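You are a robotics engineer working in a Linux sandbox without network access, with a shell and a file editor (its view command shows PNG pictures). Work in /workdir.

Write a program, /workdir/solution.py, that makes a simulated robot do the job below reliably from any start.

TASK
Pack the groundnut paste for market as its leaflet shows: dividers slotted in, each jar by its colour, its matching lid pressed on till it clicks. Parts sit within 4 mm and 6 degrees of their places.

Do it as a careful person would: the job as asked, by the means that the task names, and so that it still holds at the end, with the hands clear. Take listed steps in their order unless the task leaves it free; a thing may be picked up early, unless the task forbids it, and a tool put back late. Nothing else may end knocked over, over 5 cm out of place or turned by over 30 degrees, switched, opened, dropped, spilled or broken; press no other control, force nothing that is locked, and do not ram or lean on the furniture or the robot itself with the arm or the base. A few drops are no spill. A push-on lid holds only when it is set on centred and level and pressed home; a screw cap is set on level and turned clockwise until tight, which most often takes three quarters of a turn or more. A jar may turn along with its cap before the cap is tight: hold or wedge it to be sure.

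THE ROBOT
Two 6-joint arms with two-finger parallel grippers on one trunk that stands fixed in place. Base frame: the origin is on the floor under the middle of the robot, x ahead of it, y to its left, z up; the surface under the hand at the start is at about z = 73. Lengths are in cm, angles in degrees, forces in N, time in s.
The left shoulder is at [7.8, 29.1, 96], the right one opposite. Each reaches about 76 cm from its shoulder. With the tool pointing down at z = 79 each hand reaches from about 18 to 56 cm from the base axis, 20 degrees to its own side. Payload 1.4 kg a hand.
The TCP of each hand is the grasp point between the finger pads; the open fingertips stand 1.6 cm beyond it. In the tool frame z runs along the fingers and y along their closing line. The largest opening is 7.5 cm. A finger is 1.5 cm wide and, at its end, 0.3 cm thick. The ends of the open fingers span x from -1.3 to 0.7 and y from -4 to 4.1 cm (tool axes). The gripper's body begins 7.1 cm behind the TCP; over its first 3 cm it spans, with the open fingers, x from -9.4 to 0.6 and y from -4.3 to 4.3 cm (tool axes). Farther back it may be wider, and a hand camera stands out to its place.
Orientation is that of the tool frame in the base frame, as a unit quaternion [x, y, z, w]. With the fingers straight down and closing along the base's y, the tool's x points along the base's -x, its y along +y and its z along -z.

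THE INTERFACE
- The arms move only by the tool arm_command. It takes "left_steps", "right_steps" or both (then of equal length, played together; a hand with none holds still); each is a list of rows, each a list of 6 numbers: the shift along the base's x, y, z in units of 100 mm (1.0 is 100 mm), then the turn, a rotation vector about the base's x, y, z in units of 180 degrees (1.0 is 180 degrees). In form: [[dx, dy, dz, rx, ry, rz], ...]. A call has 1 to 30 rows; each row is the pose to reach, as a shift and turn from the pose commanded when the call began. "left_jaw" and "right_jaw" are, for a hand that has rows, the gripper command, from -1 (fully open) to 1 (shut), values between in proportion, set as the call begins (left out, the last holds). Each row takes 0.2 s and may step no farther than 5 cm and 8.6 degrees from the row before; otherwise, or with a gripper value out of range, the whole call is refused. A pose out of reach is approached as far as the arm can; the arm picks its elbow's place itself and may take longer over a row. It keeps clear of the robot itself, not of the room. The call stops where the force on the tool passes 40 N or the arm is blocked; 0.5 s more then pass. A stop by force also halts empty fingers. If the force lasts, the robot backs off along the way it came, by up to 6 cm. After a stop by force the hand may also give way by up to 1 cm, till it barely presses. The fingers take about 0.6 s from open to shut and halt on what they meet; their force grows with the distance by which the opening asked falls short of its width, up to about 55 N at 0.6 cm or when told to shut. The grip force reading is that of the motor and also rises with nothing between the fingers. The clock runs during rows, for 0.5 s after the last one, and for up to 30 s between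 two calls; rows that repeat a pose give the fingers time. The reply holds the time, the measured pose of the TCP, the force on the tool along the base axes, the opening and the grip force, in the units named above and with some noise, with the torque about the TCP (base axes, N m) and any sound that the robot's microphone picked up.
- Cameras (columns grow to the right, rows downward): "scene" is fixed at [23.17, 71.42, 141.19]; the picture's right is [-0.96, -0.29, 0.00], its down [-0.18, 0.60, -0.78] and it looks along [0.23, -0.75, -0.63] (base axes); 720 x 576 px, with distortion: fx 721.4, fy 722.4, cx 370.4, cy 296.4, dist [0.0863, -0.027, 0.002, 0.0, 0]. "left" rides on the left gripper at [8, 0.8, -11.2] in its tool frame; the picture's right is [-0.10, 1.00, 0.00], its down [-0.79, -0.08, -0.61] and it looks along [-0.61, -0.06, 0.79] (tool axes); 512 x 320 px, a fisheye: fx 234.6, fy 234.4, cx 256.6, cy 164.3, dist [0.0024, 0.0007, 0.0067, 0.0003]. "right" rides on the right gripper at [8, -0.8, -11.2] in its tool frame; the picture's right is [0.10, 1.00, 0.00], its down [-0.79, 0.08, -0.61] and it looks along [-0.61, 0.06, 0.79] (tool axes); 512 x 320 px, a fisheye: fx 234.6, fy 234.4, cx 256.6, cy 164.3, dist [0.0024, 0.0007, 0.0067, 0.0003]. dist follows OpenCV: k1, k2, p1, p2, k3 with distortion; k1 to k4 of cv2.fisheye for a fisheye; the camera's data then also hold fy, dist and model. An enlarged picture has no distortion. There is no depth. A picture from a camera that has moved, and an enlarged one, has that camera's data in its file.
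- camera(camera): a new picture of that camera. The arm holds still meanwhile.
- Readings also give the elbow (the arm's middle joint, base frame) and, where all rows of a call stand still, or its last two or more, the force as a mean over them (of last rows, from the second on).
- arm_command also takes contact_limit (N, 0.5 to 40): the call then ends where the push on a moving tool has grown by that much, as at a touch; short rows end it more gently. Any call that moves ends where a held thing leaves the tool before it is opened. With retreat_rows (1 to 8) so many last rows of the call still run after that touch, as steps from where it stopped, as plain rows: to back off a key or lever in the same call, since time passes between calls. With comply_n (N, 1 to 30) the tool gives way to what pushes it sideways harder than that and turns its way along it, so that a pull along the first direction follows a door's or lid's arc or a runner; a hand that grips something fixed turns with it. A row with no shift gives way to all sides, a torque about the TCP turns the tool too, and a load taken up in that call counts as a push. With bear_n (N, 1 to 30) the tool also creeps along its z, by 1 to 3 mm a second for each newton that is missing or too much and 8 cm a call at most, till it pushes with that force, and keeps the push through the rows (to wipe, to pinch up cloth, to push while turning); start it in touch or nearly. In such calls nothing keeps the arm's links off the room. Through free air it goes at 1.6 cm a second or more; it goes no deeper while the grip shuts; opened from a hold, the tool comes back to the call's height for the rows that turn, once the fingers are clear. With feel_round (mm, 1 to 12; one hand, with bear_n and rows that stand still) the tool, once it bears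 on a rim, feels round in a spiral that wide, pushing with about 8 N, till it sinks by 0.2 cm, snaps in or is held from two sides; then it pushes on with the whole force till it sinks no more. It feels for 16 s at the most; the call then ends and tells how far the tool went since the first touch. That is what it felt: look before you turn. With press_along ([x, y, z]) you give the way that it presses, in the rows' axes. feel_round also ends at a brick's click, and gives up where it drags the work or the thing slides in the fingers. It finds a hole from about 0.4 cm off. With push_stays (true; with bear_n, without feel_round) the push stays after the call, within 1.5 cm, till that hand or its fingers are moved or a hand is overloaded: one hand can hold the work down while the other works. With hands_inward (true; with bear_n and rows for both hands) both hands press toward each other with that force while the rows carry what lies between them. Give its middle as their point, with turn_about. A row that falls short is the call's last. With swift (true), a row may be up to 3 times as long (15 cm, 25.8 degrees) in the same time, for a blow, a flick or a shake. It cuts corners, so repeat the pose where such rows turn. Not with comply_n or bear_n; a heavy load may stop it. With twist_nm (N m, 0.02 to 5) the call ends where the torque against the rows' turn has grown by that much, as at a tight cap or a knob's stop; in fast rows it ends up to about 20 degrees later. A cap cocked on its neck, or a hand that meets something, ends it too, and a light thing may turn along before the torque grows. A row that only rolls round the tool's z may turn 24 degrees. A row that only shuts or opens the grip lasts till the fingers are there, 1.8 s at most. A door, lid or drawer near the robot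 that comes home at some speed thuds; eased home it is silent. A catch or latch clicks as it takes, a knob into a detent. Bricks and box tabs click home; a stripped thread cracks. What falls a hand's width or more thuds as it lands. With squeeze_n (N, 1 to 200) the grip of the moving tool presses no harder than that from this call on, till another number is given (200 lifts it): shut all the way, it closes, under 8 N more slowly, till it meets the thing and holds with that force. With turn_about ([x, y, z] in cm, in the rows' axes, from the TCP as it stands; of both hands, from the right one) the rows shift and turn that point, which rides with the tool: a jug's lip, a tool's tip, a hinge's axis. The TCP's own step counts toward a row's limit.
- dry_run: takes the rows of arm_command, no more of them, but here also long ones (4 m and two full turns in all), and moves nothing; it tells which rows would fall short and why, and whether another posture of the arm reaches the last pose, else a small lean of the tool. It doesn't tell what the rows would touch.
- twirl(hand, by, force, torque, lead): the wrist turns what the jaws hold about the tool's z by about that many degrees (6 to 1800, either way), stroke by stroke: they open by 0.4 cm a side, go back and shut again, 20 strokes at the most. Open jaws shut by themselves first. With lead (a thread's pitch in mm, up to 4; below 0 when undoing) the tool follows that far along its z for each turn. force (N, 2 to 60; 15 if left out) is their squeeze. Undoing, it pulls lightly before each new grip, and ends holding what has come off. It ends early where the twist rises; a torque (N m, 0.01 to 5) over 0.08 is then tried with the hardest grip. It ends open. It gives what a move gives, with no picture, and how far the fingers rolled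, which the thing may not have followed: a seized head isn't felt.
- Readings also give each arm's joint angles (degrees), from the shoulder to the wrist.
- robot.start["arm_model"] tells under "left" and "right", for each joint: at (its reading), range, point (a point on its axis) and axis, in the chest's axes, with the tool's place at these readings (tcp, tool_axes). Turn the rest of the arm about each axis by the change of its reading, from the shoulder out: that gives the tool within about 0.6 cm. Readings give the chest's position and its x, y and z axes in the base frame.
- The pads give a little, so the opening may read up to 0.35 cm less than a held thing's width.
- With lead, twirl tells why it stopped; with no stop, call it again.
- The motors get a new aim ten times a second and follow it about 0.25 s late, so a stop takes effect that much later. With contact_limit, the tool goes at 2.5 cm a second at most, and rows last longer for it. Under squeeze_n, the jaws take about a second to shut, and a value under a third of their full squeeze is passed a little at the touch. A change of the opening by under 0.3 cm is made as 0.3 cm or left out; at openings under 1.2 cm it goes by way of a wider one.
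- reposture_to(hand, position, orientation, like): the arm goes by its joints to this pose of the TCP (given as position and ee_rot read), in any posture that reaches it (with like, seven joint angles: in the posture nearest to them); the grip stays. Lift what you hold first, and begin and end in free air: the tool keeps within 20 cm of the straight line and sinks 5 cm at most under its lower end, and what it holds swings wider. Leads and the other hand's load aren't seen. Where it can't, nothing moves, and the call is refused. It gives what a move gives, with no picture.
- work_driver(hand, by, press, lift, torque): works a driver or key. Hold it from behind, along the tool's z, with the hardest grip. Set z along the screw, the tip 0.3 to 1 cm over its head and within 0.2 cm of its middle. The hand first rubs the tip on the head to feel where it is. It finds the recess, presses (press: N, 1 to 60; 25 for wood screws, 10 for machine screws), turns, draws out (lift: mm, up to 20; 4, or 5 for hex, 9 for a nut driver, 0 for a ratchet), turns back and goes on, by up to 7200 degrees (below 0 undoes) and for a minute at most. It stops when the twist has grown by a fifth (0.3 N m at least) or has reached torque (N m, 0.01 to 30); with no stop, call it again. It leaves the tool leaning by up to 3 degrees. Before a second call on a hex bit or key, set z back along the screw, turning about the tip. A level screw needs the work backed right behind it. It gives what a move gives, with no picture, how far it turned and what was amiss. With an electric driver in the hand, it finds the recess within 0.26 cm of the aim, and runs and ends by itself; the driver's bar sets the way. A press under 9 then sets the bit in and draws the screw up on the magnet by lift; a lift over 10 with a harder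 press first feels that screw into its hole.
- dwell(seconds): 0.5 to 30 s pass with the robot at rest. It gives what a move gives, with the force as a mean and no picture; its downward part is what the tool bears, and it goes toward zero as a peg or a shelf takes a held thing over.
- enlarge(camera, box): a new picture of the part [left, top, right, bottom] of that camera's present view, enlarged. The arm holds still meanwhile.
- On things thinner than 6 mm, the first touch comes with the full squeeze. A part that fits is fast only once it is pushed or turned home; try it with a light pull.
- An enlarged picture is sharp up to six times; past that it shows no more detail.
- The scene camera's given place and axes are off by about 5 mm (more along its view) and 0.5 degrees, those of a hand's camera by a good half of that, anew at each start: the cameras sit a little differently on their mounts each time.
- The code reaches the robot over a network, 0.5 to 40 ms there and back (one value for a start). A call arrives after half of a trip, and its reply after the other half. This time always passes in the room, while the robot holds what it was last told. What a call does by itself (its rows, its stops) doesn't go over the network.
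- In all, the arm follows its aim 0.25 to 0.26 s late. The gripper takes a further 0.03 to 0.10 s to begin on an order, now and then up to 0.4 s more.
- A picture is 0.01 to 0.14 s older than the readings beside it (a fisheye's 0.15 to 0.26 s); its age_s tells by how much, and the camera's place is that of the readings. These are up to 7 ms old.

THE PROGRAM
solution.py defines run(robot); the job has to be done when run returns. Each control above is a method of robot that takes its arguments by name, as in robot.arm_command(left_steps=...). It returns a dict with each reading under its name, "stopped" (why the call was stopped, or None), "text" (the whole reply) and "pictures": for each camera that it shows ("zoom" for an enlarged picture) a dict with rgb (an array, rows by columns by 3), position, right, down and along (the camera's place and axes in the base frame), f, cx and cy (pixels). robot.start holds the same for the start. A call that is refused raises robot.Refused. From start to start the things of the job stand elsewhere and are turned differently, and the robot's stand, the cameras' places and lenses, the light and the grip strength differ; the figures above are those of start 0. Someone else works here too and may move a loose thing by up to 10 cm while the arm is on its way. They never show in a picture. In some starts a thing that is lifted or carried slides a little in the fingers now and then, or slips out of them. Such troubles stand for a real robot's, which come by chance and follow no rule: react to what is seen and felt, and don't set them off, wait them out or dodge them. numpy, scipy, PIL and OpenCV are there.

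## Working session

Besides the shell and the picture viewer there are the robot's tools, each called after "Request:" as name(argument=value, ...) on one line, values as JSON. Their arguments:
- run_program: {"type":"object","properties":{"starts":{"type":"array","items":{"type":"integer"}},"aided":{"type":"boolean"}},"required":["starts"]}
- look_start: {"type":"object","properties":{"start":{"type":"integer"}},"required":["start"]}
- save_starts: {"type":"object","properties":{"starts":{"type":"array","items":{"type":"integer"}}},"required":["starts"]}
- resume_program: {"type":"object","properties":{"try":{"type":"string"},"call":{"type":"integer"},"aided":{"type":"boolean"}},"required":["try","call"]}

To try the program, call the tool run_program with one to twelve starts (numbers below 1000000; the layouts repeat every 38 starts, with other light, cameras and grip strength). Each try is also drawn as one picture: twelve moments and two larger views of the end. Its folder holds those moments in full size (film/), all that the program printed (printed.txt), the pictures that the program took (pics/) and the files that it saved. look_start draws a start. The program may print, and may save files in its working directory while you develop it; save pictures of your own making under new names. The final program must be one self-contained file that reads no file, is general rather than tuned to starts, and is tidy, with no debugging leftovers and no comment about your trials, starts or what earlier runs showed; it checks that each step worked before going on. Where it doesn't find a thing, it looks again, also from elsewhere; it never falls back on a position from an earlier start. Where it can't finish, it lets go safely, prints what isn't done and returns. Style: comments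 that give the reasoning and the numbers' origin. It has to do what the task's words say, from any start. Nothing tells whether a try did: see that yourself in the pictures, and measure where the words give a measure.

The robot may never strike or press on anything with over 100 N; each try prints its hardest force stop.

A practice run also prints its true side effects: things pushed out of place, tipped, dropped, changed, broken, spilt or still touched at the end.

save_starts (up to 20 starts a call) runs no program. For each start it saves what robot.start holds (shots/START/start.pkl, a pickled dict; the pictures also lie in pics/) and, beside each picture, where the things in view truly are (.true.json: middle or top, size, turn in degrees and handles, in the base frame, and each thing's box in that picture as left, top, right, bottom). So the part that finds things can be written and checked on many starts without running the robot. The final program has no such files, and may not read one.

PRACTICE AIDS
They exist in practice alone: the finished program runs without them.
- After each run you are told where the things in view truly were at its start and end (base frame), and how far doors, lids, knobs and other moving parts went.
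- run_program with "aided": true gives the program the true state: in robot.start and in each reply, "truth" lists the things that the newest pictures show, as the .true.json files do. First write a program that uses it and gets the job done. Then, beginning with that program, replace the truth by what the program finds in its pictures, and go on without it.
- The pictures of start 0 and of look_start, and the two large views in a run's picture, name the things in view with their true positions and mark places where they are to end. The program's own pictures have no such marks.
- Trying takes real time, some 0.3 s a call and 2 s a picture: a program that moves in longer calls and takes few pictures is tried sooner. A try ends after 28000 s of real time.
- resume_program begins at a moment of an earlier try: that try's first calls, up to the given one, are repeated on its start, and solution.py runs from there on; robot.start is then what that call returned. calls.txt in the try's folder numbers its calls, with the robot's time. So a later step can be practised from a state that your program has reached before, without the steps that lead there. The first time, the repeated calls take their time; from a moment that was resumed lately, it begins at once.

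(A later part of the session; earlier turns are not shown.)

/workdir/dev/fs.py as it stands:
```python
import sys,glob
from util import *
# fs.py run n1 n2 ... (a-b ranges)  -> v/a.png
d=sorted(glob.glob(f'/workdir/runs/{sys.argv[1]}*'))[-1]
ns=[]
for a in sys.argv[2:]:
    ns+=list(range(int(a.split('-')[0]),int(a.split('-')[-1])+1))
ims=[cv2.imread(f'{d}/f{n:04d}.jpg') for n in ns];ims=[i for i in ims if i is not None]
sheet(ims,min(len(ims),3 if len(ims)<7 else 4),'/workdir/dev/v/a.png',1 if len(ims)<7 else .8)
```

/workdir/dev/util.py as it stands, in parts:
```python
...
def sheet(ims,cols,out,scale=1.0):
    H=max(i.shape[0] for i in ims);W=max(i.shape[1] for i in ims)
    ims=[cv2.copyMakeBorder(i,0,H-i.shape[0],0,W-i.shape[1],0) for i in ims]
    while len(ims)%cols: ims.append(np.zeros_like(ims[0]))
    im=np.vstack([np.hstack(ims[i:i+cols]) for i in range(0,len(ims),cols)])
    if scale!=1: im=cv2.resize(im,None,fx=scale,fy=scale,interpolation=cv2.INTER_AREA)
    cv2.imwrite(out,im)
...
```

View /workdir/runs/049_start91/film.png

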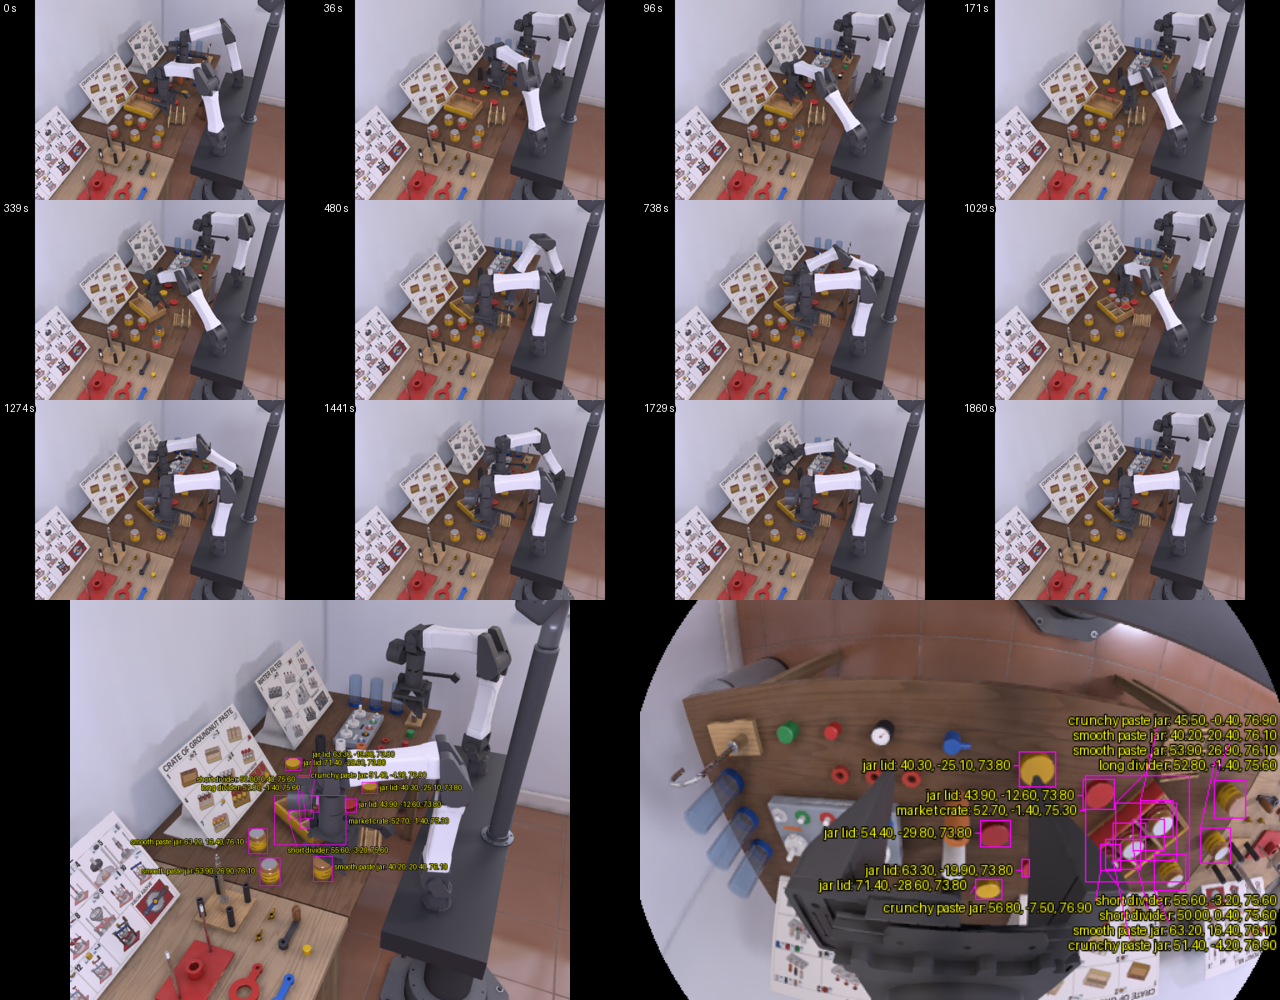

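```bash
cd /workdir/dev && python3 fs.py 049_start89 88-90; ls ../runs/049_start89/pics | awk -F_ '$1>=231 && $1<=285' | grep png | tr '\n' ' '; ls ../runs/049_start91/pics | awk -F_ '$1>=545 && $1<=680' | grep png | tr '\n' ' '
```

```text
231_zoom.png 235_zoom.png 239_zoom.png 242_zoom.png 247_zoom.png 251_zoom.png 256_zoom.png 260_zoom.png 263_zoom.png 270_zoom.png 279_zoom.png 545_zoom.png 548_zoom.png 552_zoom.png 555_zoom.png 558_zoom.png 562_zoom.png 567_zoom.png 571_zoom.png 575_zoom.png 580_zoom.png 583_zoom.png 586_zoom.png 590_zoom.png 594_zoom.png 598_zoom.png 607_left.png 610_left.png 613_left.png 617_right.png 620_right.png 625_zoom.png 629_zoom.png 633_zoom.png 636_zoom.png 641_zoom.png 649_left.png 652_left.png 655_left.png 659_right.png 662_right.png 665_right.png 669_zoom.png 674_zoom.png 679_right.png 
```

View /workdir/dev/v/a.png

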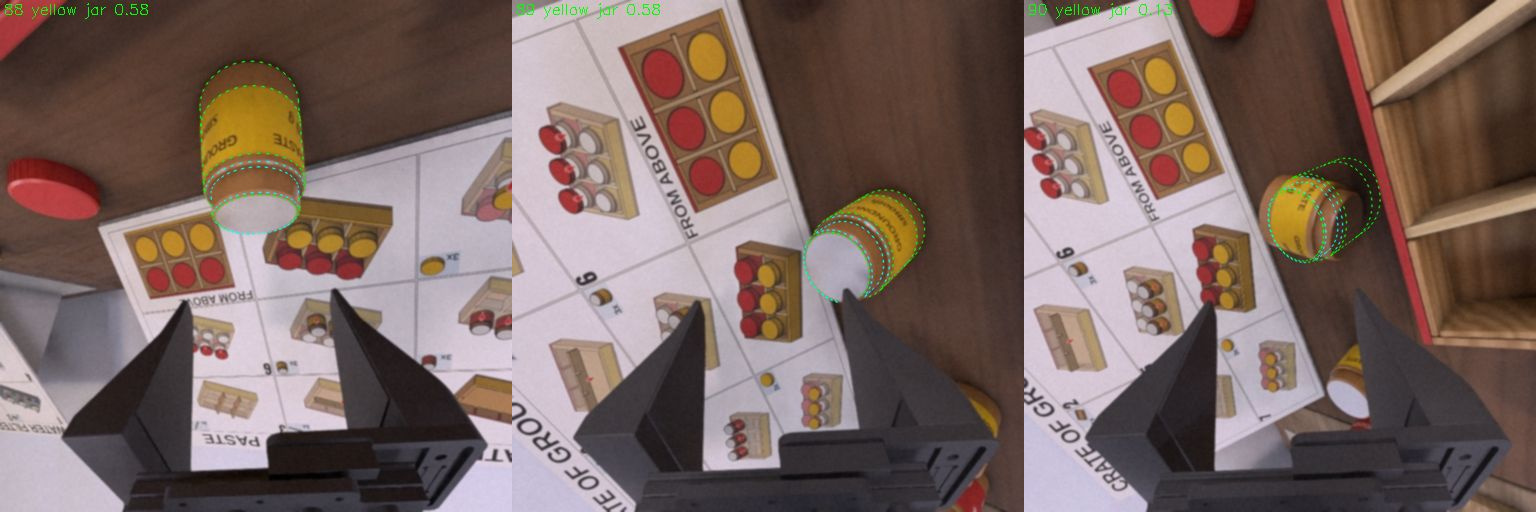

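```bash
cd /workdir/dev && python3 - <<'EOF'
from util import *
import glob
d='/workdir/runs/049_start91'
ims=[cv2.imread(f'{d}/f{n:04d}.jpg') for n in (225,226,228,229)]
fs=sorted(glob.glob(d+'/pics/*_left.png'),key=lambda f:int(f.split('/')[-1].split('_')[0]))
ims+=[cv2.resize(cv2.imread(f),None,fx=1,fy=1) for f in fs if f.split('/')[-1][:3] in('607','610')]
sheet(ims,3,'v/a.png',.9)
EOF
for r in ../runs/04[0-9]_* ../runs/03[5-9]_*; do [ -f $r/log.txt ] && grep -A4 "PLAN drag" $r/log.txt | grep -v "^--" | awk -v r=$(basename $r) '/PLAN drag/{p=$0} /score/{if(p&&!k){k=$2" "$3}} /DONE|Trouble/{if(p){print r,k,p,"=>",$0;p="";k=""}}' | sed 's/  */ /g' | cut -c1-150; done | grep jar
echo; grep -c "left the tool; .*call [0-9]*$" ../runs/04[0-9]_*/log.txt ../runs/03[5-9]_*/log.txt | grep -v ":0" | sed 's/.*runs.//;s/.log.txt//' | tr '\n' ' '; ls -d ../runs/04[0-9]_* ../runs/03[5-9]_* | wc -l
```

```text
048_start26 yellow jar PLAN drag [76.61 10.28] [-6.58 2.39] left 64 call 278 => DONE [70.23 12.86]
049_start89 yellow jar PLAN drag [70.69 7.8 ] [-6.58 2.39] left 46 call 231 => PRINT Trouble: the yellow jar is not where it was.
037_start26 yellow jar PLAN drag [76.35 10.84] [-5. 8.66] left 56 call 196 => DONE [71.72 17.61]

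046_start21:2 047_start20:2 049_start107:2 049_start91:4 038_start6:2 039_start20:2 58
```

View /workdir/dev/v/a.png

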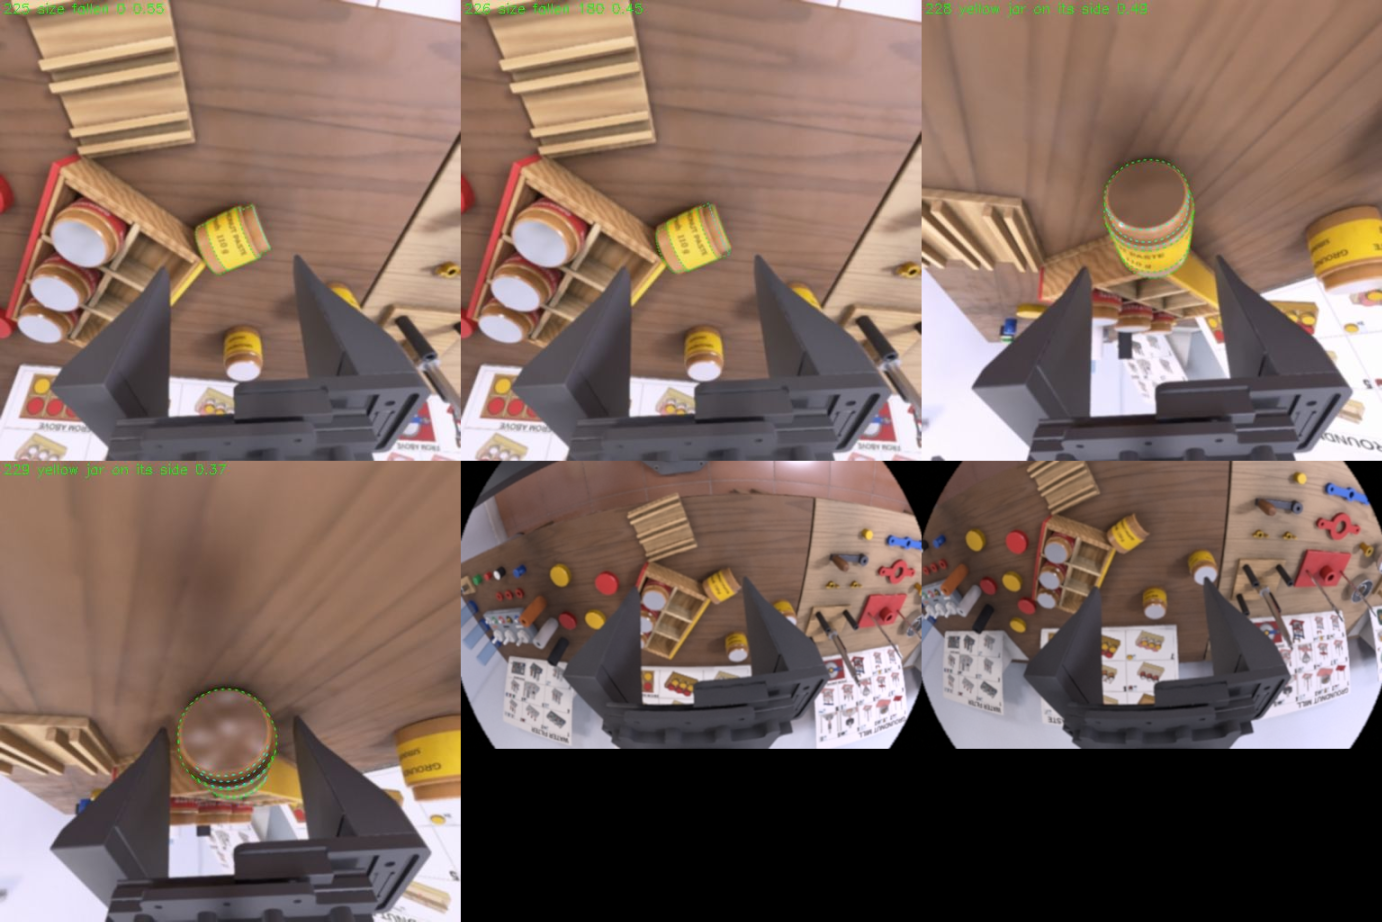

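```bash
cd /workdir/dev && python3 - <<'EOF'
from util import *
import glob
d='/workdir/runs/049_start91'
ims=[cv2.imread(f'{d}/pics/{n}.png') for n in ('649_left','652_left','655_left','659_right')]
sheet(ims,2,'v/a.png',1.5)
EOF
sed -n '586,596p' ../runs/049_start91/calls.txt; for r in 046_start21 047_start20 038_start6 039_start20; do echo $r; grep -A7 "SOUND/STOP.*left the tool" ../runs/$r/log.txt | grep -v "PRINT\|TROUBLE\|score" | cut -c1-150; grep -B30 "SOUND/STOP.*left the tool" ../runs/$r/log.txt | grep PLAN | tail -1; done
```

```text
586 1203.6 s enlarge
587 1207.1 s arm_command
588 1211.5 s arm_command
589 1212.2 s arm_command
590 1212.2 s enlarge
591 1215.6 s arm_command
592 1219.5 s arm_command
593 1222.1 s arm_command
594 1223.8 s arm_command
595 1225.0 s arm_command
596 1228.5 s arm_command
046_start21
  SOUND/STOP [] stopped in row 7 (left hand): the held thing left the tool; the commanded pose is now the measured one 753.6 call 384
  places yellow jar 2.4j3(45,30)
PLAN yellow jar [44.88 30.11] [ 6.6 -3.3] left 19 0.0 0 0.6 call 398
PLAN yellow jar [46.97 30.12] [ 6.6 -3.3] left 19 0.0 0 0.6 call 372
047_start20
  SOUND/STOP [] stopped in row 7 (left hand): the held thing left the tool; the commanded pose is now the measured one 627.1 call 325
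  places yellow jar 2.1j3(43,33) 1.9j2(33,26) 1.2j3(59,23) 0.9f1(39,2)
PLAN yellow jar [32.52 26.48] [ 6.6 -3.3] left 12 0.0 -8 0.5 call 338
PLAN yellow jar [44.76 32.4 ] [ 6.6 -3.3] left 12 0.0 4 0.5 call 313
038_start6
  SOUND/STOP [] stopped in row 5 (left hand): the held thing left the tool; the commanded pose is now the measured one 484.6 call 252
  places red jar 6.7x9(39,28) 0.5x4(56,24)
PLAN red jar [56.21 23.59] [6.6 3.3] left 12 0.0 -7 0.6 call 284
PLAN red jar [53.01 24.09] [6.6 3.3] left 12 0.0 -7 0.6 call 233
039_start20
  SOUND/STOP [] stopped in row 8 (left hand): the held thing left the tool; the commanded pose is now the measured one 459.6 call 231
  places red jar 10.1x12(56,32)
  places red jar 10.1x12(56,32)
PLAN red jar [42.46 24.62] [0.  3.3] left 12 0.0 -8 0.7 call 217
```

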